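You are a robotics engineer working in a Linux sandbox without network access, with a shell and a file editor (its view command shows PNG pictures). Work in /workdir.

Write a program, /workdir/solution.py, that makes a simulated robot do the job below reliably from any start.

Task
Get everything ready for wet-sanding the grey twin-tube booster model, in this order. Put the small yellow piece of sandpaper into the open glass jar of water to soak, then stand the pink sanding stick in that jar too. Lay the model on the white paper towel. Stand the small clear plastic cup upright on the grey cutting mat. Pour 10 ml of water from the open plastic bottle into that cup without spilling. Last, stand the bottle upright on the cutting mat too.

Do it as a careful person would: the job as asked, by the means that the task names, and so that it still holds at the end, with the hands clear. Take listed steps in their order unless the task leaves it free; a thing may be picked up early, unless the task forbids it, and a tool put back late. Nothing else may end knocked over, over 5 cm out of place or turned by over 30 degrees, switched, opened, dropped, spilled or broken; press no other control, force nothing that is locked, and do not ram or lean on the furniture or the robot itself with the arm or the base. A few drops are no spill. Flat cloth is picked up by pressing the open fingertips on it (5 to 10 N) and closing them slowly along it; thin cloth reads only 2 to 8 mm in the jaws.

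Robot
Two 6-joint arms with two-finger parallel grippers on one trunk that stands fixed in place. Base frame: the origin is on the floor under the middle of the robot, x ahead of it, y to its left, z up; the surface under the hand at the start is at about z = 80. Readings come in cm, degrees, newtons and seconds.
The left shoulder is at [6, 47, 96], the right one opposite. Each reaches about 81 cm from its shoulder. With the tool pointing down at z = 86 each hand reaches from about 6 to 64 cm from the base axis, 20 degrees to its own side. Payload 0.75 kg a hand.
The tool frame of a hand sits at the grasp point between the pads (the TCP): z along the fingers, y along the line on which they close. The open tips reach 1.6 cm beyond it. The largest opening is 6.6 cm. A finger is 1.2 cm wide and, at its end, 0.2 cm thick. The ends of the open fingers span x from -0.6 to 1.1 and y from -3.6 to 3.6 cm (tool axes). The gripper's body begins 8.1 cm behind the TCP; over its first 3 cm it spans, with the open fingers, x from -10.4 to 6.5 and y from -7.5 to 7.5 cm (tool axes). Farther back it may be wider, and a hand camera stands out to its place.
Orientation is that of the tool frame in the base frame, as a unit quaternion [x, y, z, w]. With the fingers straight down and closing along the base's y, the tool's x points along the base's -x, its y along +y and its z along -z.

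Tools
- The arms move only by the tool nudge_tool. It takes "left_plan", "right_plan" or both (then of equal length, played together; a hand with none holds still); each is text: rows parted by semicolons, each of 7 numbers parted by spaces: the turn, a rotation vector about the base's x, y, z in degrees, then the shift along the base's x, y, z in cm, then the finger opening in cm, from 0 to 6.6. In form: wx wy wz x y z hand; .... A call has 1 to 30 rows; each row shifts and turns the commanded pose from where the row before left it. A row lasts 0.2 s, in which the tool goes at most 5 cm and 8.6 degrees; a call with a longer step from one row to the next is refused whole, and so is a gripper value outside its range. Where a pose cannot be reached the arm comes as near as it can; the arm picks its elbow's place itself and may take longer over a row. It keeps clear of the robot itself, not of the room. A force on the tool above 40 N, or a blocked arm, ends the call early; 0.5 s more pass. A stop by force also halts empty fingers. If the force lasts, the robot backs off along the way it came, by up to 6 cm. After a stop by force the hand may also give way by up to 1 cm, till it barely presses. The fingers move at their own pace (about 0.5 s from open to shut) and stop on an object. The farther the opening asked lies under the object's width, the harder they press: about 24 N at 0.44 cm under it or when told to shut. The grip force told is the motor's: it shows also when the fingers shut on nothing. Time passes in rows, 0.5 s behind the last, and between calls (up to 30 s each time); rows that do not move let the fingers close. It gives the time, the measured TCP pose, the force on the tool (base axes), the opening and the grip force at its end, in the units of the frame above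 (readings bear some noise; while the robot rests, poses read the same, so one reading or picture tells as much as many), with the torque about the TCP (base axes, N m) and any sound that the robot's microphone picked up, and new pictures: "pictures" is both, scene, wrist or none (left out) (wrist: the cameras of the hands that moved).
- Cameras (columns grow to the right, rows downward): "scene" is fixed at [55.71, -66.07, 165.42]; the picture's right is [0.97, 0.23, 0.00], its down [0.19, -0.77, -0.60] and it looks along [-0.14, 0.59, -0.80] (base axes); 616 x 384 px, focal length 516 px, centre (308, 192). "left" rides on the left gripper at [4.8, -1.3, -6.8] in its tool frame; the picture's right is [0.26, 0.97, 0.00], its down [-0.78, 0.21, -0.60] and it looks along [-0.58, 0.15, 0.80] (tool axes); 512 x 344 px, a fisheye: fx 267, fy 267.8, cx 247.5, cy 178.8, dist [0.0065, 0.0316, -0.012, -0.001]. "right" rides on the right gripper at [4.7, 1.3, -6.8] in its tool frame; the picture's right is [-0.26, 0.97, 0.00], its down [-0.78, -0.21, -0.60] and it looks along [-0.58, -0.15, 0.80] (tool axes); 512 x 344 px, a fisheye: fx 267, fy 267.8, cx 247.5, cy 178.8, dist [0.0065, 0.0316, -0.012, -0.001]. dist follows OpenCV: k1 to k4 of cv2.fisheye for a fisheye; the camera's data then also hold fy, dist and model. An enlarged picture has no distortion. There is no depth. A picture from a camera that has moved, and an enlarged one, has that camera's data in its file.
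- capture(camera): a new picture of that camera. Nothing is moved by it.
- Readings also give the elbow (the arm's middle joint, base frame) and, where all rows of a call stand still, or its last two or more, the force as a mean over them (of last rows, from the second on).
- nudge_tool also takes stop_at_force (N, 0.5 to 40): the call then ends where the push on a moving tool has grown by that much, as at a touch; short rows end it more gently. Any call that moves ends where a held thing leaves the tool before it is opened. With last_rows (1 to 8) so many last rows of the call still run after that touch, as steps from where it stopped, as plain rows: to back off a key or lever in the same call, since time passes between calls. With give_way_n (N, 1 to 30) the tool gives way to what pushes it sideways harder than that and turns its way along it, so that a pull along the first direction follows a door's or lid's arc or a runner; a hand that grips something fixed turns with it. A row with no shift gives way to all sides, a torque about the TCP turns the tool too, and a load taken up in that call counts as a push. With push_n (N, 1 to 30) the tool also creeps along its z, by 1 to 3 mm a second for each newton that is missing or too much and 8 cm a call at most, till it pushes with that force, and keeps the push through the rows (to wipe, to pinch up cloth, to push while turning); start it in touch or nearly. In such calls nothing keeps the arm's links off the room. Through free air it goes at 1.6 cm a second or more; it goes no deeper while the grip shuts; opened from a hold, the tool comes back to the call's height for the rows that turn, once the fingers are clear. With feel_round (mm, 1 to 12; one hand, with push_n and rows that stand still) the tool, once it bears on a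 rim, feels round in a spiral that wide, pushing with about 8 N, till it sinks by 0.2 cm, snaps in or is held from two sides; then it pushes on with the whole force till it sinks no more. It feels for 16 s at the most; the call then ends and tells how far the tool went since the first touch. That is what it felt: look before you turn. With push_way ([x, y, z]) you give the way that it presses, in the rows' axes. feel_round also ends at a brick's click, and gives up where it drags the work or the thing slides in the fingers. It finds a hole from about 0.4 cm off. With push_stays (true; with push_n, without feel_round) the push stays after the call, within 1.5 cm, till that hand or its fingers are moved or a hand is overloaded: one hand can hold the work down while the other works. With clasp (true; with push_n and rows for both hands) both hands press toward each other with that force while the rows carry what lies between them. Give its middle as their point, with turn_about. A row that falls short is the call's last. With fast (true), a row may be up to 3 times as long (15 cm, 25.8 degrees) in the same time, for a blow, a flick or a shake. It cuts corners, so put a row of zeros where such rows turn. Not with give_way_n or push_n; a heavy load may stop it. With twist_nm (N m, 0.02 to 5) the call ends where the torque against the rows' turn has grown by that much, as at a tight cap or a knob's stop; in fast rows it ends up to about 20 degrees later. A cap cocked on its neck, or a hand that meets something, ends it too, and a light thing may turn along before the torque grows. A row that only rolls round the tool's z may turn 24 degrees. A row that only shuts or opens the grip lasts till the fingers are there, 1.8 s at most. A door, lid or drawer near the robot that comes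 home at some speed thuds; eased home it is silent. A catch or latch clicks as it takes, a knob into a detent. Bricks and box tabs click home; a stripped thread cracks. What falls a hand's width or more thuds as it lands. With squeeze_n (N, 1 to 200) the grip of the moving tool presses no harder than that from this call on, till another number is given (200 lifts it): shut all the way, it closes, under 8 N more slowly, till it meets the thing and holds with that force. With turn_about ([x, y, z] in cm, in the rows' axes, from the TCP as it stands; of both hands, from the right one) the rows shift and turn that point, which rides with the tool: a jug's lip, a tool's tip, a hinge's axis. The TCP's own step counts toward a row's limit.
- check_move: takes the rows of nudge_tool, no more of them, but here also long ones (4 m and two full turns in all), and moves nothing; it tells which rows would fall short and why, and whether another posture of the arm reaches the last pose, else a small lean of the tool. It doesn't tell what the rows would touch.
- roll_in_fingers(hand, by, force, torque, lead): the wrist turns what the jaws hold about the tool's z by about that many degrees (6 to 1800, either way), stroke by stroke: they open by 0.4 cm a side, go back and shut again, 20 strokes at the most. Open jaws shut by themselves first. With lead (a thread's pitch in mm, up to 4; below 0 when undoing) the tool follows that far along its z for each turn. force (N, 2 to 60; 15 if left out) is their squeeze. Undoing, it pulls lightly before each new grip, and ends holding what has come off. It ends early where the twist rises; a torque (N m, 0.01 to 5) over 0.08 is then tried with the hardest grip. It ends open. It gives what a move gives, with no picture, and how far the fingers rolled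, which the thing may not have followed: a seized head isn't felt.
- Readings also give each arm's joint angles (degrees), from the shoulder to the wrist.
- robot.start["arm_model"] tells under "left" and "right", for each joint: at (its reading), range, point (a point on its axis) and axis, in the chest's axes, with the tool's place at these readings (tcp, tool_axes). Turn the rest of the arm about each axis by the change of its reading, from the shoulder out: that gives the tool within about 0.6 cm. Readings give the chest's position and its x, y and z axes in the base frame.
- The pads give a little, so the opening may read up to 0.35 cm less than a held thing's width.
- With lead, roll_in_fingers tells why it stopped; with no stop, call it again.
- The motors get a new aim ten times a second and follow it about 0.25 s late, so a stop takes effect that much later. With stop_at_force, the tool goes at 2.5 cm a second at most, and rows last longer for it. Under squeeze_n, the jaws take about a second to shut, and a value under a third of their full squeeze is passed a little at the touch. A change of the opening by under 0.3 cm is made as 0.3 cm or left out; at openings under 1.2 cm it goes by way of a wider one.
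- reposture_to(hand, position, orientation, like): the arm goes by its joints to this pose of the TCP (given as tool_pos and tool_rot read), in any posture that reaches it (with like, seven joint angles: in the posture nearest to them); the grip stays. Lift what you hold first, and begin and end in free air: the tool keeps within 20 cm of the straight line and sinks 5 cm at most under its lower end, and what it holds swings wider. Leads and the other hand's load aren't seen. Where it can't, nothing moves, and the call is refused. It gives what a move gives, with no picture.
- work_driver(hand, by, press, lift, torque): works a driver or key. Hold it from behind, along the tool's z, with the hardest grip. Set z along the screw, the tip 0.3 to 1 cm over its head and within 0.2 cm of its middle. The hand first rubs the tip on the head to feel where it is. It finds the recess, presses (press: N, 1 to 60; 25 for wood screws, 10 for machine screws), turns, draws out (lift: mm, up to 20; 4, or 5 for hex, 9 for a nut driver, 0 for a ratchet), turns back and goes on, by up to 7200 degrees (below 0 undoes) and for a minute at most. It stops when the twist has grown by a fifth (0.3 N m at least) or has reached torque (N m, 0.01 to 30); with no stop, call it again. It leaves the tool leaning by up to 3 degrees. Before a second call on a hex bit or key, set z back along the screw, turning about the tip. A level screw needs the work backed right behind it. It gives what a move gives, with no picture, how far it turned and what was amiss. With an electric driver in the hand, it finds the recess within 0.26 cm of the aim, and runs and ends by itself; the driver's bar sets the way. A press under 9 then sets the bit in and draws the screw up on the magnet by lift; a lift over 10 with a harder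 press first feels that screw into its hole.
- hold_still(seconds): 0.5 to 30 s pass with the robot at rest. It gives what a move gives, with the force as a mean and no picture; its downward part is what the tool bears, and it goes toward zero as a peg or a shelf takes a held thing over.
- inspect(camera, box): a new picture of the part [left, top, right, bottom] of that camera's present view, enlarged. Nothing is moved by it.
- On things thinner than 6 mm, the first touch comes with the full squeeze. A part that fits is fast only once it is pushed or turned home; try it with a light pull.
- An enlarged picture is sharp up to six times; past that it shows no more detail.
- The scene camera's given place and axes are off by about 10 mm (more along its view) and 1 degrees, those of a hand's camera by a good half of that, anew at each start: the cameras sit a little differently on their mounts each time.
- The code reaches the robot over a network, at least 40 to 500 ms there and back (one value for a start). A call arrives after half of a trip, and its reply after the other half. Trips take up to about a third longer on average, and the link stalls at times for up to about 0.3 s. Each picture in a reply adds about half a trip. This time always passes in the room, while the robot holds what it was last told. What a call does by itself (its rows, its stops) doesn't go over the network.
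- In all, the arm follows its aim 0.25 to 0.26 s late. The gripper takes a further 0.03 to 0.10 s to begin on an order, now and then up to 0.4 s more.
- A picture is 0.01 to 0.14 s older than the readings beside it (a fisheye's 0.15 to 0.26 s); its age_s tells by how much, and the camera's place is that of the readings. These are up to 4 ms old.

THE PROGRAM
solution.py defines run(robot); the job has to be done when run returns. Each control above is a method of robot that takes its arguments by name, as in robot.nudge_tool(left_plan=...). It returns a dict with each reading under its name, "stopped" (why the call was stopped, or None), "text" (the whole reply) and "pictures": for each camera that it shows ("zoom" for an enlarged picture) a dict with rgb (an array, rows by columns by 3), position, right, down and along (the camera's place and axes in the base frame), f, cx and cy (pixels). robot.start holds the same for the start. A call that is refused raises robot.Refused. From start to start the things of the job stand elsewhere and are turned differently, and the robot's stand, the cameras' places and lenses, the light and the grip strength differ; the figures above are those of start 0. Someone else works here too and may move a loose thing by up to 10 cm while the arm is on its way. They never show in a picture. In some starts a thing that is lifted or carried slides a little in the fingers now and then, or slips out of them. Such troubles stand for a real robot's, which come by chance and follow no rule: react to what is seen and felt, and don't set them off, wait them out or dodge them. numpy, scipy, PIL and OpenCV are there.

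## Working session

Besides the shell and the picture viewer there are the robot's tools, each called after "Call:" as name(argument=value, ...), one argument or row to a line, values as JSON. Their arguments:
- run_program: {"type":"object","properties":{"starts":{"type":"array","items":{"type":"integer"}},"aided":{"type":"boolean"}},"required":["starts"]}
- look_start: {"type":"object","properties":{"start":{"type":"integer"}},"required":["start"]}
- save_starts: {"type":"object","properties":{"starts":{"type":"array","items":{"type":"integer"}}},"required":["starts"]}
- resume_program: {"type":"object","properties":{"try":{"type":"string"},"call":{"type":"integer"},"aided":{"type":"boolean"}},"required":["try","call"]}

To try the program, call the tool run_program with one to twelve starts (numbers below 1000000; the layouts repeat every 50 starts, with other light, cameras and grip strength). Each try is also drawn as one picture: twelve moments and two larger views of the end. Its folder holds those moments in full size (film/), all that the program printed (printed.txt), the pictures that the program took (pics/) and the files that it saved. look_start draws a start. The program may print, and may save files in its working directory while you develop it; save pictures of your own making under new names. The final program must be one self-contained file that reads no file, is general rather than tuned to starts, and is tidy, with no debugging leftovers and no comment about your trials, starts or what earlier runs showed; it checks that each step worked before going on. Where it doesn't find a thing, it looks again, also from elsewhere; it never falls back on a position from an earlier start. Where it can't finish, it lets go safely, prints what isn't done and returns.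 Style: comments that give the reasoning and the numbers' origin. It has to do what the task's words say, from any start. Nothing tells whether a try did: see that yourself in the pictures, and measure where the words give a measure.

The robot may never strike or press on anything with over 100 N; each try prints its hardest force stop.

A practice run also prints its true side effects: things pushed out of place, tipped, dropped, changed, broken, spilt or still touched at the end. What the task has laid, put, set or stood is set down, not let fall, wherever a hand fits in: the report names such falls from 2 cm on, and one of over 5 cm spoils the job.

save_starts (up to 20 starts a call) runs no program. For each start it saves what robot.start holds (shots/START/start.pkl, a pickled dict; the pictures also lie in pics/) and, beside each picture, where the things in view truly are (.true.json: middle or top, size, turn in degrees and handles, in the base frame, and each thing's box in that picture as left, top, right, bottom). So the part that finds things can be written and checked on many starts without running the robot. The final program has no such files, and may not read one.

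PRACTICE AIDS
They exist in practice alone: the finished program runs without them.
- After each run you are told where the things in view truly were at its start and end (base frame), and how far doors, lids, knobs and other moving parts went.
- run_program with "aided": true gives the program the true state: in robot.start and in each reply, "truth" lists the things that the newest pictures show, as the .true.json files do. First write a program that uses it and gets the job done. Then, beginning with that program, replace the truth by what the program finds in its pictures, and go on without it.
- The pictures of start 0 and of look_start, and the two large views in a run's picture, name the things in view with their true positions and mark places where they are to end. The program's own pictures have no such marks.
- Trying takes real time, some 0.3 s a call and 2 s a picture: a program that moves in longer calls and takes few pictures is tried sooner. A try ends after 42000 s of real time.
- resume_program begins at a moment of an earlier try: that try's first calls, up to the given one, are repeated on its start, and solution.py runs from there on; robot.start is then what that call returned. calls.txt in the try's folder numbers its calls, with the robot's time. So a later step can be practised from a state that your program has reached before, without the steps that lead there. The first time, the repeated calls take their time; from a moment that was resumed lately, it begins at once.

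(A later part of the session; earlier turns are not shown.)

```bash
cd /workdir; cat src/f_bench.py src/g_plan.py
```

```text
# ---------------------------------------------------------------- robot and bench together

# Looks at the mat that between them tell all joint offsets apart (picked for the least variance):
# waist turn from the mat's direction, reach, the fingers' azimuth from the arm's, their lean, roll.
CALIBRATION_LOOKS = [(-12, 48, 40, 20, 100), (12, 58, 40, 40, 100), (12, 58, 0, 40, 60),
                     (12, 38, -40, 40, -100), (0, 58, -40, 40, -150), (-12, 58, 40, 40, -20)]
BENCH, SCENE = "bench", "scene"
CLUTTER = 1.4       # the small tools that lie about are no higher than this
IMPOSSIBLE = -8     # worths below this mark what cannot be done
HIGH = TABLE + 25  # at this tool height the whole hand clears the 16 cm bottle, even uncalibrated


def best_option(comfort, cost):
    """Index and worth of the best option."""
    worth = np.where(comfort > 0, comfort - cost, IMPOSSIBLE - 1)
    return worth.argmax(), worth.max()


class Bench:
    def __init__(self, robot):
        self.robot = robot
        self.left, self.right = self.arms = Arm(robot, "left"), Arm(robot, "right")
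        self.scene = View.of(robot.start["pictures"]["scene"])
        self.things = {}  # by name, where each was last seen or set down
        self.mat = find_mat([View.of(picture) for picture in robot.start["pictures"].values()])

    def other(self, arm):
        return self.right if arm is self.left else self.left

    def parked(self, arm):
        """A posture high up at the arm's own side, out of everything's way."""
        return arm.solve(Pose(np.array([18, 33 * arm.outward, HIGH + 11]), leaning(-56 * arm.outward, 30)))

    # -- calibration

    def calibrate(self):
        """Find the joint offsets, the cameras' true poses and the mat's, from pictures of the mat."""
        for arm in self.arms:
            arm.reposture(arm.solve(self.raised(arm, arm.pose, HIGH + 3)))
            arm.follow([arm.q, self.parked(arm)], pace=1.3)
        looks = []
        for arm in self.arms:
            inward, to_mat = -arm.outward, azimuth(self.mat.p - arm.shoulder)
            for waist, reach, aside, lean, roll in CALIBRATION_LOOKS:
                toward = to_mat + inward * waist
                pose = Pose(at_height(arm.shoulder, HIGH) + reach * heading(toward),
                            leaning(toward + inward * aside, lean, inward * roll))
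                arm.follow([arm.q, arm.solve(pose)], pace=1.3)
                view = arm.picture()
                looks.append([arm, arm.read_q, view, seek_mat(view, self.mat)])
            arm.follow([arm.q, self.parked(arm)], pace=1.3)
        # What the first fit tells helps to make out the mat in the pictures that were left.
        for _ in range(2):
            self.fit_arms([look for look in looks if look[3].good])
            for look in looks:
                if not look[3].good:
                    look[3] = seek_mat(look[0].true_view(look[2], look[1]), self.mat)
        error = self.fit_arms([look for look in looks if look[3].good])
        counts = [sum(look[0] is arm and look[3].good for look in looks) for arm in self.arms]
        print(f"calibrated on {counts[0]} + {counts[1]} pictures, to {error:.2f} px")
        if min(counts) < 4 or error > 1.5:
            raise Trouble("the pictures of the mat were not good enough to calibrate the arms")
        self.fit_scene_camera()

    def fit_arms(self, looks):
        start = np.r_[self.mat.p[:2], MAT_TOP, azimuth(self.mat.R[:, 0])]
        # Spreads as given: a few degrees a joint, half a degree and half a cm at a camera's mount.
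        spread = np.r_[[2.5] * 6, [0.55] * 6, [2.5] * 6, [0.55] * 6, 5, 5, 0.1, 5]

        def misfit(x):
            from_base, parts = flat_pose(*start + x[24:]).inverse(), [x / spread]
            for arm, read_q, view, sight in looks:
                own = x[:12] if arm is self.left else x[12:24]
                parts.append(sight.misfit(from_base @ arm.correction(read_q, own[:6]) @ view.pose
                                          @ small_pose(own[6:])) / 2)
            return np.concatenate(parts)

        fit = least_squares(misfit, np.zeros(28))
        self.left.offsets, self.left.mount, self.right.offsets, self.right.mount = fit.x[:24].reshape(4, 6)
        self.mat = flat_pose(*start + fit.x[24:])
        return 2 * np.sqrt(np.sum(fit.fun[28:] ** 2) / max(len(fit.fun) - 28, 1))

    def fit_scene_camera(self):
        """Its given pose is 1 cm and 1 degree off. If it does not see the mat well, it is done without."""
        picture = self.robot.capture(camera="scene")["pictures"]["scene"]
        rough = seek_mat(View.of(picture), self.mat)
        if not rough.good:
            self.scene = None
            return
        self.scene = replace(self.scene, pose=self.mat @ rough.view.pose)
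        sights = [sight_mat(half, self.mat, (0.3, 0.15)) for side in (-1, 1)
                  for half in self.close_ups(self.mat.p + side * 11 * self.mat.R[:, 1], 15, [SCENE])]
        fit = least_squares(lambda x: np.concatenate([s.misfit(rough.view.pose @ small_pose(x))
                                                      for s in sights + [rough]]), np.zeros(6))
        self.scene = replace(self.scene, pose=self.mat @ rough.view.pose @ small_pose(fit.x))

    # -- pictures

    def close_ups(self, point, radius, cameras):
        """Enlarged pictures of a ball round a point, from those of these cameras that have it in view."""
        views = []
        for camera in cameras:
            whole = self.scene if camera is SCENE else replace(camera.lens, pose=camera.pose @ camera.camera)
            if whole is None or not whole.inside(whole.pixel(point), -15):
                continue
            sight = unit(point - whole.pose.p)
            across = unit(np.cross(whole.pose.R.T[:2], sight))
            pixels, size = whole.pixel(point + radius * np.vstack([across, -across])), whole.rgb.shape[1::-1]
            low, high = np.clip(pixels.min(0), 0, size), np.clip(pixels.max(0), 0, size)
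            if (high - low).min() >= 16:
                reply = self.robot.inspect(camera="scene" if camera is SCENE else camera.side,
                                           box=[int(v) for v in (*low, *high)])
                view = View.of(reply["pictures"]["zoom"])
                views.append(replace(view, pose=whole.pose) if camera is SCENE else camera.true_view(view))
        return views

    def viewpoint(self, arm, points, slant, preference=None, sweep=()):
        """A posture from which the arm's camera sees these points from above, aimed at the first; or None.

        The line of sight is to lie about that far from the vertical. preference(bearing) gives the cost of each
        azimuth of the camera from there. It keeps clear of the other arm, also in the postures of its sweep.
        """
        way, lean, roll, ahead, distance = combinations(range(0, 360, 15), range(0, 61, 10), range(0, 360, 20),
                                                        (18, 32, 46), (22, 27, 33))
        axes = leaning(way, lean, roll)
        sight = (axes @ spin(1, -ahead))[..., 2]  # the camera looks toward the tool's -x
        poses = Pose(points[0] - distance[:, None] * sight - axes @ arm.camera.p, axes)
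        postures = arm.solve(poses)
        cost = (np.abs(np.degrees(np.arccos(-sight[:, 2])) - slant) / 25 + (distance - 22) / 40
                + 3 * (1 - arm.sees(poses, points)) + np.abs(postures - arm.q).max(1) / 400
                + (preference(azimuth(-sight)) if preference else 0))
        some = np.argsort(np.where(arm.ease(postures) > 3, cost, np.inf))[:1500]
        comfort = self.comfort(arm, [(poses[some], WIDE_OPEN, None, ())])
        other, free = self.other(arm), comfort > 0
        obstacles = cKDTree(np.vstack(other.outline(np.array([other.q, *sweep]))))
        gaps = obstacles.query(arm.outline(postures[some[free]]), distance_upper_bound=6)[0].min(1)
        comfort[free] = np.minimum(comfort[free], (gaps - 2.5) / 3)
        k, worth = best_option(comfort, cost[some])
        return postures[some[k]] if worth > IMPOSSIBLE else None

    # -- keeping clear

    def room(self, arm, q, opening, load=None, handled=()):
        """Least distance from the arm and its load (points in the tool frame) to the bench and all on it.

        Fingers and load may touch what is named as handled.
        """
        tool = arm.tool(q)
        front, back = tool.place(finger_points(opening)), arm.body(q)
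        if load is not None:
            front = np.concatenate([front, tool.place(load)], -2)
        both = np.concatenate([front, back], -2)
        gaps = [(back if BENCH in handled else both)[..., 2].min(-1) - TABLE - CLUTTER + 1]
        gaps += [thing.distance(back if name in handled else both).min(-1) for name, thing in self.things.items()]
        gaps += [part.distance(both).min(-1) for part in (STAND, ARM_BASE.at(flat_pose(*arm.shoulder[:2], TABLE)))]
        return np.min(gaps, 0)

    def comfort(self, arm, stages):
        """For stacks of tool poses that are to follow each other: 1 where all have room and reach to spare,
        0 or less where one touches or cannot be reached. A stage is (poses, opening, load, handled).
        """
        postures = [arm.solve(stage[0]) for stage in stages]
        score = np.min([arm.ease(q) for q in postures], 0) / 10
        score[(np.abs(np.diff(postures, axis=0)) > 70).any((0, 2))] = -1  # a joint would have to go right round
        for q, (_, opening, load, handled) in zip(postures, stages):
            for some in np.array_split(np.flatnonzero(score > 0), 1 + len(score) // 500):
                room = self.room(arm, q[some], opening, load, handled)
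                score[some] = np.minimum(score[some], (room - 0.2) / 1.8)
        return np.minimum(score, 1)

    def raised(self, arm, pose, height):
        """The pose lifted to a height, and drawn toward the shoulder as far as the reach asks."""
        if height <= pose.p[2]:
            return pose
        inward = unit(at_height(arm.shoulder - pose.p, 0))
        for draw in range(0, 30, 2):
            lifted = Pose(at_height(pose.p, height) + draw * inward, pose.R)
            if arm.ease(arm.solve(lifted)) > min(2, arm.ease(arm.solve(pose)) - 1):
                break
        return lifted

    def route(self, arm, start, goal, lowest, upright=False):
        """The lowest way up, across and down (as joint angles) that keeps a margin to everything."""
        ends = [arm.tool(start), arm.tool(goal)]
        best, other = (-np.inf, None), cKDTree(self.other(arm).outline(self.other(arm).q))
        for height in np.arange(max(lowest, min(end.p[2] for end in ends)), HIGH + 20, 3):
            up, over = (self.raised(arm, end, height) for end in ends)
            rise, descent = arm.solve(ends[0].toward(up, 1.5)), arm.solve(over.toward(ends[1], 1.5))
            across = arm.solve(up.toward(over, 1.5)) if upright else np.linspace(rise[-1], descent[0], 30)
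            path = np.vstack([rise, across, descent])
            ease = arm.ease(path)
            if ease.min() < min(0, ease[0], ease[-1]) - 3 or np.abs(np.diff(path, axis=0)).max() > 20:
                continue
            # The arm cuts corners by a centimetre or two; near the ends it goes slowly and needs less.
            room = np.minimum(self.room(arm, path, arm.opening, arm.held and arm.held.points),
                              other.query(arm.outline(path), distance_upper_bound=6)[0].min(1) - 1.5)
            gone = np.r_[0, np.cumsum(norm(np.diff(arm.tool(path).p, axis=0)))]
            margin = np.minimum(np.minimum(room[0] + 0.12 * gone, room[-1] + 0.12 * (gone[-1] - gone)) - 0.4, 2.5)
            spare = (room - margin).min()
            if spare >= 0:
                return path
            best = max(best, (spare, path) if room.min() > 0.3 else best, key=lambda item: item[0])
        return best[1]

    def travel(self, arm, goal, lowest=HIGH - 3, upright=False, pace=1.2):
        path = self.route(arm, arm.q, arm.solve(goal) if isinstance(goal, Pose) else goal, lowest, upright)
        if path is None:
            raise Trouble(f"the {arm.side} arm has no free way")
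        arm.follow(path, pace)

    def park(self, arm):
        if np.abs(arm.q - self.parked(arm)).max() > 5:
            self.travel(arm, self.parked(arm), pace=1.4)
            arm.extra_lead /= 2  # it was learnt in another posture

    def park_both(self):
        for arm in self.arms:
            self.park(arm)


# ---------------------------------------------------------------- planning

LOOK_BACK = 10.0  # from this far before a grasp the hand camera sees the thing clear of the fingers
LIP_ABOVE = 2.0   # over the cup's rim in pouring; the ring hangs 0.4 cm lower, and a dip takes off 0.9 more


def tips_at(point, axes):
    """Tool poses whose lowest fingertip corner (the tips span x from 0 to 0.8) is at the point."""
    corner = np.zeros(axes.shape[:-1]) + [0, 0, TIP]
    corner[..., 0] = np.clip(0.4 - 4 * axes[..., 2, 0], 0, 0.8)
    return Pose(point - (axes @ corner[..., None])[..., 0], axes)


@dataclass
class Grasps:
    """Ways to take a thing: tool poses in its frame, each with a cost, and how the fingers are set."""
    poses: Pose
    cost: np.ndarray
    opening: float
    width: tuple      # what the fingers may read when they hold it
    squeeze: float


def lengthwise_grasps(offsets, height):
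    """Across a long thing, that far behind its middle, the fingers leaning toward the other end."""
    end, offset, lean, roll = combinations((0, 180), offsets, range(0, 41, 5), (0, 180))
    poses = tips_at(-offset[:, None] * heading(end) + height * UP, leaning(end, lean, roll))
    return poses, (40 - lean) / 60 + (max(offsets) - offset) / 8


def paper_grasps():
    # Pinched across its curl it folds lengthwise. Taken by one end, at a lean, it can enter the jar
    # end first: flat, its 5.8 cm diagonal would not pass the 5 cm mouth.
    return Grasps(*lengthwise_grasps([1.4], 0.0), 2.6, (0.06, 0.9), 24)


def stick_grasps():
    # Taken near one end at a lean, so that the hand is above the jar and not level when it stands upright.
    return Grasps(*lengthwise_grasps([2.8, 4.6], 0.12), 3.6, (1.4, 2.15), 12)


def model_grasps():
    # Both tubes are wider than the hand, so one finger goes into the 1.4 cm gap between them;
    # with the tips 0.8 cm below the tubes' axes it is 0.6 cm thick there.
    side, end, lean, roll = combinations((-1, 1), (0, 180), range(0, 51, 10), (0, 180))
    axes = leaning(end, lean, roll)
    grip = np.outer(side, Y) * TUBE_OFFSET + UP * TUBE_HEIGHT
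    return Grasps(Pose(grip - axes @ [0.4, 0, TIP - 0.8], axes), lean / 150, 3.85, (2.5, 3.4), 15)


def cup_grasps():
    # By the rim, so that it hangs level; it weighs 0.2 N with its water and is thin.
    toward, lean, roll = combinations(range(0, 360, 15), range(0, 61, 10), (0, 180))
    axes = leaning(toward, lean, roll)
    return Grasps(Pose(UP * (CUP.height - 0.3) - axes @ [0.35, 0, 0.1], axes), lean / 150, 6.4, (3.3, 4.9), 4)


def bottle_grasps():
    # From the side, low on the label and so near the water's weight, with the camera under the hand.
    toward, lean, height = combinations(range(0, 360, 10), (65, 72, 78, 84), (7.0, 8.2))
    axes = leaning(toward, lean)
    return Grasps(Pose(np.outer(height, UP) - axes @ [0.35, 0, -0.3], axes), (90 - lean) / 150 + (height - 7) / 12,
                  WIDE_OPEN, (4.9, 6.45), 18)


def same_wrist(q, other):
    """Whether the hand can go from one posture to the other with only a turn about the vertical."""
    return (np.abs(q - other)[..., [3, 5]] < 150).all(-1)


def pouring(cup, toward, twist, tilt):
    """The bottle's pose when tilted toward an azimuth, its lip as low over the cup as its foot allows."""
    angle, tilted = np.radians(tilt), spin(2, toward) @ spin(1, tilt)
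    foot = BOTTLE.height * np.cos(angle) + (BOTTLE.size[0] / 2 - LIP[0]) * np.sin(angle)
    height = np.maximum(foot + np.interp(tilt, (0, 20, 50, 70), (4.3, 2.5, 2.5, 1.7)), CUP.height + LIP_ABOVE)
    back = np.interp(tilt, (0, 40), (7.0, 0.7))  # the stream leaves the lip forward
    lip = cup.pose.p + np.multiply.outer(height, UP) - np.asarray(back)[..., None] * heading(toward)
    return Pose(lip - tilted @ LIP, tilted @ spin(2, twist))


class Planner:
    """Chooses grasps and goals. A hold is the tool's pose in the frame of the thing that it holds.

    Each goal comes with its worth: about 1 with room and reach to spare, below IMPOSSIBLE if there is none.
    """

    def __init__(self, bench):
        self.bench, self.things = bench, bench.things
        self.paper_spots = np.zeros((0, 3))  # where the paper lies in the jar, from the jar's foot
        self.vacant = []                     # places on the bare bench from which things were taken

    def pick_comfort(self, arm, thing, grasps):
        return self.bench.comfort(arm, [((thing.pose @ grasps.poses).backed(back), grasps.opening, None,
                                         [thing.name, BENCH]) for back in (0, 3, 6, LOOK_BACK)])

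    def choose(self, thing, grasps, goal):
        """Worth, arm and hold that are best both for picking up and for goal(arm, hold, posture) afterwards."""
        options = []
        for arm in self.bench.arms:
            comfort = self.pick_comfort(arm, thing, grasps)
            options += [(comfort[k] - grasps.cost[k], k, arm) for k in np.flatnonzero(comfort > 0)]
        best = (IMPOSSIBLE, None, None)
        for rank, (worth, k, arm) in enumerate(sorted(options, key=lambda option: -option[0])):
            if worth <= best[0] or (rank > 40 and best[1]):
                break
            hold = grasps.poses[k]
            worth = min(worth, goal(arm, hold, arm.solve(thing.pose @ hold))[1] - grasps.cost[k])
            if worth > best[0]:
                best = (worth, arm, hold)
        return best

    def place_comfort(self, arm, kind, hold, goals, opening, wrist, handled=()):
        """Comfort of setting a thing down at goals, brought level from a posture, and of drawing the hand back."""
        poses, handled = goals @ hold, [kind.name, BENCH, *handled]
        load = kind.at(hold.inverse()).points
        return same_wrist(arm.solve(poses), wrist) * self.bench.comfort(arm, [
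            (poses, opening, load, handled), (poses.shifted(4 * UP), opening, load, handled),
            (poses.backed(6), opening, None, handled)])

    def paper_goal(self, arm, hold, _):
        """The paper's pose when it hangs steeply into the jar, with the fingers in the middle of the mouth."""
        toward, lean = combinations(range(0, 360, 15), range(0, 31, 5))
        # The hand leans the other way from how it took the paper, which steepens that by both leans.
        axes = leaning(toward, lean, 180 if hold.inverse().p[0] < 0 else 0)
        # This deep the fingers, once opened, keep 0.5 cm from the rim. If they strike it, water splashes out.
        depth = np.interp(lean, (0, 30), (2.0, 1.0))
        poses = Pose(self.things[JAR.name].pose.p + JAR.height * UP, axes) @ flat_pose(-0.3, 0, depth - TIP)
        comfort = self.bench.comfort(arm, [(poses.shifted(up * UP), 2.5, None, [JAR.name, PAPER.name])
                                           for up in (0, 4, 9)])
        goals = poses @ hold.inverse()
        slope = np.degrees(np.arcsin(np.abs(goals.R[:, 2, 0])))
        k, worth = best_option(comfort, np.maximum(55 - slope, 0) / 40 + lean / 150)
        return goals[k], worth

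    def stick_goal(self, arm, hold, _):
        """The stick's pose leaning in the jar, a little steeper than it comes to rest there (33 degrees)."""
        jar, lower = self.things[JAR.name], -np.sign(hold.p[0])
        toward, lean = combinations(range(0, 360, 10), (-24, 24))
        axes = spin(2, toward) @ spin(1, 90 + lean) @ spin(2, 90 - 90 * lower)
        aside = heading(toward) * np.sign(lean)[:, None]
        foot = jar.pose.p - 1.5 * aside + (JAR_FLOOR + 0.2) * UP
        goals = Pose(foot - axes @ [lower * STICK.size[0] / 2, 0, STICK.height / 2], axes)
        poses = goals @ hold
        comfort = self.bench.comfort(arm, [(stage, 3.6, None, [STICK.name]) for stage in (
            poses, poses.backed(6), poses.shifted(1.5 * aside + 11 * UP))])
        # Its top should stay out of the way of the hands that come for the other things,
        # and its foot is better off beside the paper than on it.
        top = jar.pose.p + 5.5 * aside
        crowding = sum(np.maximum(1 - norm((top - self.things[kind.name].pose.p)[:, :2]) / 18, 0)
                       for kind in (CUP, BOTTLE, MODEL))
        on_paper = (norm((self.paper_spots + 2 * aside[:, None])[..., :2]) < 1).sum(1) / 80
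        k, worth = best_option(comfort, crowding / 2 + on_paper / 2 + (1 + poses.R[:, 2, 2]) / 4)
        return goals[k], worth

    def model_goal(self, arm, hold, wrist):
        end, askew = combinations((0, 180), (-10, 0, 10))
        goals = self.things[TOWEL.name].pose @ flat_pose(0, 0, 0.1, end + askew)
        k, worth = best_option(self.place_comfort(arm, MODEL, hold, goals, 3.9, wrist, [TOWEL.name]),
                               np.abs(askew) / 50)
        return goals[k], worth

    def mat_spots(self):
        """Places for a vessel on the mat, and what each costs: well inside its edges is best."""
        inside = combinations(np.arange(3.3, 16, 1.6), np.arange(4.8, 24, 1.6)).T
        corner = np.sign((self.bench.left.shoulder - self.bench.mat.p) @ self.bench.mat.R)[:2]
        spots = self.bench.mat.place(np.c_[(MAT_HALF - inside) * corner, np.zeros(len(inside))])
        return spots, 0.25 * (inside < (4, 6)).sum(1)

    def vessel_goal(self, kind, spots, costs, arm, hold, wrist):
        """The best of these spots, and the vessel's turn there."""
        spot, aside = combinations(range(len(spots)), range(-60, 61, 10))
        spots, costs = spots[spot.astype(int)], costs[spot.astype(int)]
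        goals = Pose(spots, spin(2, azimuth(spots - arm.shoulder) + aside - azimuth(hold.R[:, 2])))
        k, worth = best_option(self.place_comfort(arm, kind, hold, goals, WIDE_OPEN, wrist), costs)
        return goals[k], worth

    def cup_goal(self):
        """The goal function for the cup. Both arms must reach it there, one to pour and one to watch."""
        spots, costs = self.mat_spots()
        strains = []
        for arm in self.bench.arms:
            # Beyond 66 cm from the shoulder the ways to tilt the bottle run out, beyond 74 cm the views from above.
            far, other_far = (norm((spots - one.shoulder)[:, :2]) for one in (arm, self.bench.other(arm)))
            ways = (self.pick_comfort(arm, self.things[BOTTLE.name], bottle_grasps()) > 0.5).sum()
            strains.append((np.maximum(far - 66, 0) + np.maximum(other_far - 74, 0)) / 4 + far / 100
                           + 0.8 * max(1 - ways / 40, 0))
        costs = costs + np.min(strains, 0)
        best = np.argsort(costs)[:24]
        return partial(self.vessel_goal, CUP, spots[best], costs[best] - costs.min())

    def bottle_goal(self, arm, hold, wrist):
        spots, costs = self.mat_spots()
        gap = self.things[CUP.name].distance(spots)
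        best = np.argsort(np.where(gap > 4.8, norm(spots - arm.shoulder) + gap, np.inf))[:12]
        return self.vessel_goal(BOTTLE, spots[best], costs[best], arm, hold, wrist)

    def relay_goal(self, thing, grasps, goal):
        """The goal function for a vessel that no hand can take to its goal at once: of the places that other
        things have left free, the best one to go on from.
        """
        costs = []
        for spot in self.vacant:
            self.things[thing.name] = thing.at(flat_pose(*spot))
            costs.append(1 - self.choose(self.things[thing.name], grasps, goal)[0])
        self.things[thing.name] = thing
        return partial(self.vessel_goal, thing, np.array(self.vacant), np.array(costs))

    def pour_goal(self, arm, hold, wrist):
        """The way to tilt the bottle, and its twist about its own axis."""
        # Tilted mostly sideways the bottle lies on a finger and cannot swing between the pads,
        # and the hand's roll alone can dose the water.
        toward, aside = combinations(range(0, 360, 10), (-90, -75, -60, -45, 45, 60, 75, 90))
        twist, load, stages = aside - azimuth(hold.R[:, 2]), BOTTLE.at(hold.inverse()).points, []
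        for tilt in (0, 20, 40, 60, 75, 85, 96):
            poses = pouring(self.things[CUP.name], toward, twist, tilt) @ hold
            stages += [(poses, WIDE_OPEN, None, [BOTTLE.name]), (poses, WIDE_OPEN, load, [BOTTLE.name, CUP.name, BENCH])]
        comfort = self.bench.comfort(arm, stages) * same_wrist(arm.solve(stages[0][0]), wrist)
        k, worth = best_option(comfort, (90 - np.abs(aside)) / 150)
        return (toward[k], twist[k]), worth

    def pour_and_stand(self, arm, hold, wrist):
        goal, worth = self.bottle_goal(arm, hold, wrist)
        if worth > IMPOSSIBLE:
            worth = min(worth + 0.3, self.pour_goal(arm, hold, wrist)[1])
        return goal, worth if worth > -0.15 else IMPOSSIBLE - 1  # keep a little spare, as the bottle may slide
```

```bash
cd /workdir; cat src/h_look.py src/i_pour.py
```

```text
# ---------------------------------------------------------------- looking

WORK_AREA = ((21, 76), (-56, 34))  # x and y of the bench within the hands' reach
TILES = list(itertools.product((34, 58), (-40, -17, 6, 24)))  # middles of overlapping close-ups that cover it
# Where the hands look down for what the scene camera does not show. The second sweep fills the first one's gaps.
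SWEEPS = ([(44, 10), (38, -34), (36, -10), (58, -12)], [(30, 18), (56, 14), (28, 2), (28, -22), (48, -22), (56, -40)])
UNSEEN = Thing("things not yet seen", (200, 200, BOTTLE.height), pose=flat_pose(0, 0, TABLE))
DISPLACED = 12.0  # someone may move a thing by 10 cm


def around(thing, reach):
    return [(middle - reach, middle + reach) for middle in thing.pose.p[:2]]


class Lookout:
    """Keeps bench.things in line with what the cameras show."""

    def __init__(self, bench):
        self.bench, self.things = bench, bench.things

    def floor(self, x, y):
        local = (np.stack(np.broadcast_arrays(x, y, MAT_TOP), -1) - self.bench.mat.p) @ self.bench.mat.R
        return np.where((np.abs(local[..., :2]) < MAT_HALF).all(-1), MAT_TOP, TABLE)

    def place(self, x, y, yaw):
        return flat_pose(x, y, self.floor(x, y), yaw)

    def views(self, point, radius):
        """Close-ups from where the cameras are. A hand camera's aim is good to 0.6 degrees, so only near ones count."""
        return self.bench.close_ups(point, radius,
                                    [SCENE] + [arm for arm in self.bench.arms if norm(arm.pose.p - point) < 35])

    def from_above(self, point, radius, slant=10):
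        """A close-up by the nearest free hand's camera, which is brought over a point for it; none if it cannot be."""
        arm = min(self.bench.arms, key=lambda arm: (arm.held is not None, norm(point - arm.shoulder)))
        if not self.bench.other(arm).held:
            self.bench.park(self.bench.other(arm))
        wanted = point + np.vstack([circle(share * radius, 0, 8) for share in (0, 0.35, 0.7)])
        posture = self.bench.viewpoint(arm, wanted, slant)
        if posture is None or self.bench.route(arm, arm.q, posture, HIGH - 3) is None:
            return []
        arm.opening = WIDE_OPEN
        self.bench.travel(arm, posture)
        arm.rest()
        return self.bench.close_ups(point, radius, [arm])

    def search(self, kind, views, area, ruled_out=()):
        """The thing where these views show it best in an area (x and y ranges), and the evidence for it."""
        gap = 0.7 if kind.size[0] > 20 else 0.5
        yaws = np.arange(-90, 90, 2 * gap * kind.turning) if kind.turning else np.zeros(1)
        yaws += azimuth(kind.pose.R[:, 0]) if kind.pose else 0  # its two ends look alike, so keep them as they were
        tried = combinations(*(np.arange(low, high, 2 * gap if kind.turning else gap) for low, high in area), yaws).T
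        for point in ruled_out:
            tried = tried[norm(tried[:, :2] - point[:2]) > 3]
        # The water in one vessel must not be taken for another's.
        vessels = [thing for name, thing in self.things.items() if thing.profile and name != kind.name]
        views = [(view if kind.name == BOTTLE.name else without_blue(view)).without(vessels) for view in views]
        best, sure = fit_outline(views, kind.outline, self.place, tried, (1, 1, kind.turning), (gap, 0.25, 0.12), 5)
        return kind.at(self.place(*best)), sure

    def refine(self, thing, views, gaps=(0.25, 0.12)):
        """The same within a centimetre of where it is taken to be."""
        start = (*thing.pose.p[:2], azimuth(thing.pose.R[:, 0]))
        best, sure = fit_outline(views, thing.outline, self.place, start, (1, 1, thing.turning), gaps)
        return thing.at(self.place(*best)), sure

    def track(self, kind, views, trim=True):
        """Follow a thing that was moved, or else trim its place; whether these views show it is returned."""
        thing = self.things[kind.name]
        views = [view for view in views if thing.sight(view)[2] < -0.3]  # a grazing look does not tell how far off it is
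        stayed, for_stayed = self.refine(thing, views)
        moved, for_moved = self.search(thing, views, around(thing, DISPLACED))
        note("track", name=kind.name, views=views, thing=thing, stayed=(stayed, for_stayed), moved=(moved, for_moved))
        if for_moved > 1.2 * max(thing.sure, for_stayed):
            print(f"the {kind.name} is {norm(moved.pose.p - thing.pose.p):.1f} cm from where it was taken to be")
            self.things[kind.name] = moved
            return True
        if for_stayed > 0.85 * thing.sure:
            self.things[kind.name] = stayed if trim else thing
            return True
        # Half hidden or in glare it shows less, but still more than any other place does.
        return for_stayed > max(0.55 * thing.sure, 0.9 * for_moved)

    def glance(self, point, kind=None, arm=None):
        """Look round a point from where the cameras are, for the tall things and for this one.

        The camera of the arm that is to handle it moves with the fingers, so it has the last word, except on
        the distance along its line of sight.
        """
        views = self.views(point, 17)
        for tall in (BOTTLE, JAR):
            if tall.name in self.things and tall is not kind:
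                self.track(tall, views, trim=False)
        seen = kind is not None and self.track(kind, views)
        if kind and arm:
            thing = self.things[kind.name]
            own = self.bench.close_ups(thing.middle, norm(thing.size) / 2 + 1.5, [arm])
            close, for_close = self.refine(thing, own, (0.25, 0.12, 0.07))
            note("own", name=kind.name, views=own, thing=thing, stayed=(close, for_close))
            if for_close > 0.85 * thing.sure:
                sight = thing.sight(own[0])
                self.things[kind.name] = close.at(close.pose.shifted(
                    (thing.pose.p - close.pose.p) @ sight * at_height(sight, 0)))
                return True
        return seen

    def discover(self, kind, views, area):
        """Whether a thing is found in these views. The likeliest places get a closer look, unless one is beyond doubt."""
        ruled_out = []
        for _ in range(3):
            found, sure = self.search(kind, views, area, ruled_out)
            note("survey", name=kind.name, views=views, moved=(found, sure))
            if sure < 0.6 * kind.sure:
                break
            if sure < 1.3 * kind.sure:
                closer = self.from_above(found.middle, norm(kind.size) / 2 + 3)
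                found, sure = self.search(found, views + closer, around(found, 5))
                note("closer", name=kind.name, views=closer, moved=(found, sure))
            if sure > 1.2 * kind.sure:
                self.things[kind.name] = found
                return True
            ruled_out.append(found.pose.p)
        return False

    def survey(self, kinds):
        """Find things anywhere in reach. Meanwhile the hands stay above the tallest."""
        self.bench.park_both()
        self.things[UNSEEN.name] = UNSEEN
        views = self.bench.close_ups(at_height(np.mean(WORK_AREA, 1), TABLE), 45, [SCENE])
        for tile in TILES:
            views += self.bench.close_ups(at_height(tile, TABLE + 3), 18, [SCENE])
        try:
            for sweep in ([], *SWEEPS):
                for spot in sweep:
                    views += self.from_above(at_height(spot, TABLE + 3), 17)
                kinds = [kind for kind in kinds if not self.discover(kind, views, WORK_AREA)]
                if not kinds:
                    return
        finally:
            del self.things[UNSEEN.name]
        raise Trouble("not to be seen: " + ", ".join(kind.name for kind in kinds))

    def find(self, kind):
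        """Look for a thing from above where it was last, from the side, and failing that everywhere."""
        thing, views = self.things[kind.name], []
        for slant in (10, 35):
            views += self.from_above(thing.middle, 17, slant) + self.bench.close_ups(thing.middle, 17, [SCENE])
            if self.track(kind, views):
                return
        self.survey([thing])

    def confirm(self, kind):
        self.bench.park_both()
        if not self.glance(self.things[kind.name].middle, kind):
            self.find(kind)

    def gauge(self, arm):
        """See how the held thing sits now: it may slide along its length and swing between the pads.

        The bottle's ring does not tell a swing about the pads from a slip along the fingers. A swing about its
        foot lies halfway between the two.
        """
        held, tool = arm.held, arm.pose
        length, pivot = held.pose.R[:, np.argmax(held.size)], held.pose.p * bool(held.profile)

        def shifted(slide, swing):
            return Pose(pivot, spin(1, swing)) @ Pose(held.pose.p - pivot + np.multiply.outer(slide, length), held.pose.R)

        views = self.views((tool @ held.pose).place(held.outline[0].points).mean(0), 9 if held.profile else 13)
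        before = evidence(views, held.outline, tool @ shifted(np.zeros(1), np.zeros(1)), 0.12)[0]
        tried = combinations(np.arange(-4, 4.1, 0.5), np.arange(-28, 29, 2)).T
        best, sure = fit_outline(views, held.outline, lambda *numbers: tool @ shifted(*numbers), tried, (1, 5),
                                 (0.4, 0.25, 0.12), 2)
        note("gauge", name=held.name, views=views, thing=held.at(tool @ held.pose), best=best, before=before,
             moved=(held.at(tool @ shifted(*best)), sure))
        if sure > max(held.sure, 1.15 * before):
            arm.held = held.at(shifted(*best))

    def paper_in_jar(self):
        """Where the paper lies in the jar's water, from the jar's foot; None if no look from above shows it there."""
        for slant in (0, 20):
            for view in self.from_above(self.things[JAR.name].middle, 7, slant):
                self.track(JAR, [view])
                jar = self.things[JAR.name]
                spots, share = paper_in_water(view, jar)
                note("paper", views=[view], thing=jar, spots=spots, share=share)
                # 25 spots are a square centimetre: about what it shows when it stands on edge.
                if len(spots) > 25 and share > 0.75:
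                    return spots - jar.pose.p
        return None

    def stick_in_jar(self):
        """The stick as it leans in the jar, its foot at the wall; None if it is not seen so."""
        def place(toward, lean):
            axes = spin(2, toward) @ spin(1, 90 + lean)
            foot = self.things[JAR.name].pose.p - 2.1 * heading(toward) + (JAR_FLOOR + 0.2) * UP
            return Pose(foot - axes @ [STICK.size[0] / 2, 0, STICK.height / 2], axes)

        for slant in (None, 15, 40):
            middle = self.things[JAR.name].pose.p + 7 * UP
            views = self.views(middle, 11) if slant is None else self.from_above(middle, 11, slant)
            tried = combinations(range(0, 360, 6), range(20, 41, 4)).T
            best, sure = fit_outline(views, STICK.outline, place, tried, (9, 5), (0.4, 0.25), 2)
            note("stick", views=views, moved=(STICK.at(place(*best)), sure), best=best)
            if sure > 0.4:
                return STICK.at(place(*best))
        return None


# ---------------------------------------------------------------- pouring

DOSE = 10.0       # ml
SAFE_TILT = 50.0  # even a bottle that is full to its shoulder holds its water up to here
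REST_BELOW = 3.5  # between dips the bottle rests this many degrees short of pouring


class Pour:
    """Doses water from the held bottle in short dips, while the other hand's camera reads the level in the cup.

    A reading comes over a second late, which at 2 to 3 ml a second is too late to stop a running stream by.
    """

    def __init__(self, lookout, planner, arm):
        self.lookout, self.bench, self.things = lookout, lookout.bench, lookout.things
        self.arm, self.watcher = arm, self.bench.other(arm)
        (self.toward, self.twist), worth = planner.pour_goal(arm, arm.hold, arm.q)
        if worth < IMPOSSIBLE:
            raise Trouble("there is no way to tilt the bottle over the cup")
        self.tilt, self.before, self.poured = 0.0, None, 0.0

    @property
    def cup(self):
        return self.things[CUP.name]

    def postures(self, tilts):
        return self.arm.solve(pouring(self.cup, self.toward, self.twist, tilts) @ self.arm.hold)

    def tilt_to(self, tilt, pace):
        path = self.postures(np.linspace(self.tilt, tilt, int(abs(tilt - self.tilt) / 2) + 2))
        if np.isnan(path).any():
            raise Trouble("the bottle cannot be tilted as planned")
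        self.tilt = tilt
        self.arm.follow(path, pace)

    def take_places(self):
        """The bottle goes beside the cup, and the camera where it sees into the cup past the bottle's neck."""
        self.bench.travel(self.arm, self.postures(0.0), lowest=0, upright=True, pace=0.7)
        shoulder = pouring(self.cup, self.toward, self.twist, np.array([70, 85])).place(circle(2.2, 12, 6))
        wanted = np.vstack([self.cup.pose.place(np.vstack([circle(0, 2, 6), circle(2.6, 3.8, 12)])), *shoulder])
        posture = self.bench.viewpoint(
            self.watcher, wanted, 25, lambda bearing: np.maximum(np.abs(wrap(bearing - self.toward)) - 95, 0) / 20,
            self.postures(np.arange(0, 97, 12)))
        if posture is None:
            raise Trouble("the free hand's camera cannot see into the cup")
        self.watcher.opening = WIDE_OPEN
        self.bench.travel(self.watcher, posture)

    def cup_view(self):
        """A close-up of the cup, where it shows in that, and the evidence."""
        views = self.bench.close_ups(self.cup.middle, 4.5, [self.watcher])
        if not views:
            raise Trouble("the cup is out of the camera's view")
        seen, sure = self.lookout.refine(self.cup, views, (0.25, 0.12, 0.07))
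        note("cup", views=views, thing=self.cup, stayed=(seen, sure), tilt=self.tilt, time=self.arm.time)
        return views[0], seen, sure

    def measure(self):
        """Read the level; the millilitres gained since the last reading are returned."""
        view, seen, sure = self.cup_view()
        content, clear = cup_content(view, self.cup)
        gain, self.poured = content - self.before - self.poured, content - self.before
        note("level", content=content, clear=clear, poured=self.poured)
        return gain

    def true_tilt(self):
        return np.degrees(np.arccos(self.arm.load.pose.R[2, 2]))

    def aim_lip(self, tilt):
        """Tilt the bottle till its blue ring shows that the lip is where it should be; the last close-up is returned."""
        for attempt in range(TRIES):
            if attempt or not 0 <= tilt - self.tilt < 2:  # a small step is left to the dip
                self.tilt_to(tilt, 0.5)
            bottle = self.arm.load
            views = self.bench.close_ups(bottle.pose.p + 13 * bottle.pose.R[:, 2], 7, [self.watcher])

            def place(x, y):
                return Pose(bottle.pose.p + np.stack([x, y, 0 * x], -1), np.broadcast_to(bottle.pose.R, x.shape + (3, 3)))

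            shift, sure = fit_outline(views, BOTTLE.outline, place, combinations(*[np.arange(-4, 4.1, 0.4)] * 2).T,
                                      (1, 1), (0.3, 0.15))
            if sure > 0.35:
                self.arm.held = bottle.at(self.arm.pose.inverse() @ bottle.pose.shifted([*shift, 0]))
            planned = pouring(self.cup, self.toward, self.twist, self.tilt)
            miss = norm((self.arm.load.pose.place(RING[None]) - planned.place(RING[None]))[0, :2])
            note("ring", views=views, thing=bottle, moved=(self.arm.load, sure), best=shift, miss=miss, tilt=self.true_tilt())
            if views and (miss < 0.6 or tilt < SAFE_TILT):
                return views[0]
        raise Trouble("the bottle's lip does not stay over the cup")

    def dip(self, tilt, seconds):
        """Dip the bottle to a tilt and back by the hand's roll alone, which has the least friction of all joints."""
        arm = self.arm
        roll = (tilt - self.true_tilt()) / (arm.pose.R[:, 2] @ np.cross(UP, heading(self.toward)))
        aim = arm.aim.copy()
        aim[5] = arm.read_q[5] + roll + arm.leads(arm.q)[int(roll > 0), 5] - arm.extra_lead[int(roll > 0), 5]
        arm.send(arm.aim + np.outer([0.5] + [1] * round(seconds / 0.2) + [0.5, 0, 0], aim - arm.aim))

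    def start_flow(self):
        """Go on tilting till a dip of a second brings water. Its tilt and what it brought are returned.

        The waterline in the bottle's shoulder tells how far it is safe to go without trying.
        """
        peak, onsets = SAFE_TILT, []
        while peak < 100:
            view = self.aim_lip(peak - REST_BELOW)
            lack, clear = tilt_to_brim(view, self.arm.load.pose)
            note("neck", views=[view], moved=(self.arm.load, 1), lack=lack, clear=clear, tilt=self.true_tilt())
            if clear > 0.35:
                onsets.append(self.true_tilt() + lack - 1.5)  # the first drops come about a degree early
            # Water that has not even reached the shoulder does not pour below 72 degrees.
            spare = min(onsets[-2:], default=72) - peak
            if spare > 1:
                peak += min(spare, 0.7 * spare + 0.6, 8)
                continue
            self.dip(peak, 1.0)
            gain = self.measure()
            note("dip", peak=peak, seconds=1.0, gain=gain, poured=self.poured)
            if self.poured > 0.5:
                return peak, gain
            peak += 0.7 if clear > 0.35 else 1.5
        raise Trouble("no water comes from the bottle")

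    def run(self, amount):
        held = self.arm.held
        view, self.things[CUP.name], _ = self.cup_view()
        self.before = cup_content(view, self.cup)[0]
        try:
            (peak, gain), seconds = self.start_flow(), 1.0
            while amount - self.poured > 0.5:
                missing, rate = amount - self.poured, max(gain / seconds, 0.01)
                # Each millilitre that has left raises the onset. Half a degree more adds about 1.2 ml a second.
                faster = np.clip((min(missing, 2) - rate) / 2.4, 0, 0.5)
                peak += gain / millilitres_per_degree(peak) + faster
                if peak > 100:
                    raise Trouble("no more water comes from the bottle")
                seconds = np.clip((0.7 if missing > 3 else 0.95) * missing / (rate + 2.4 * faster), 0.2, 2.4)
                seconds = round(seconds / 0.2) * 0.2
                self.aim_lip(peak - REST_BELOW)
                self.dip(peak, seconds)
                gain = self.measure()
                note("dip", peak=peak, seconds=seconds, gain=gain, poured=self.poured)
        finally:
            self.tilt_to(0, 0.8)
            self.arm.held = held
```

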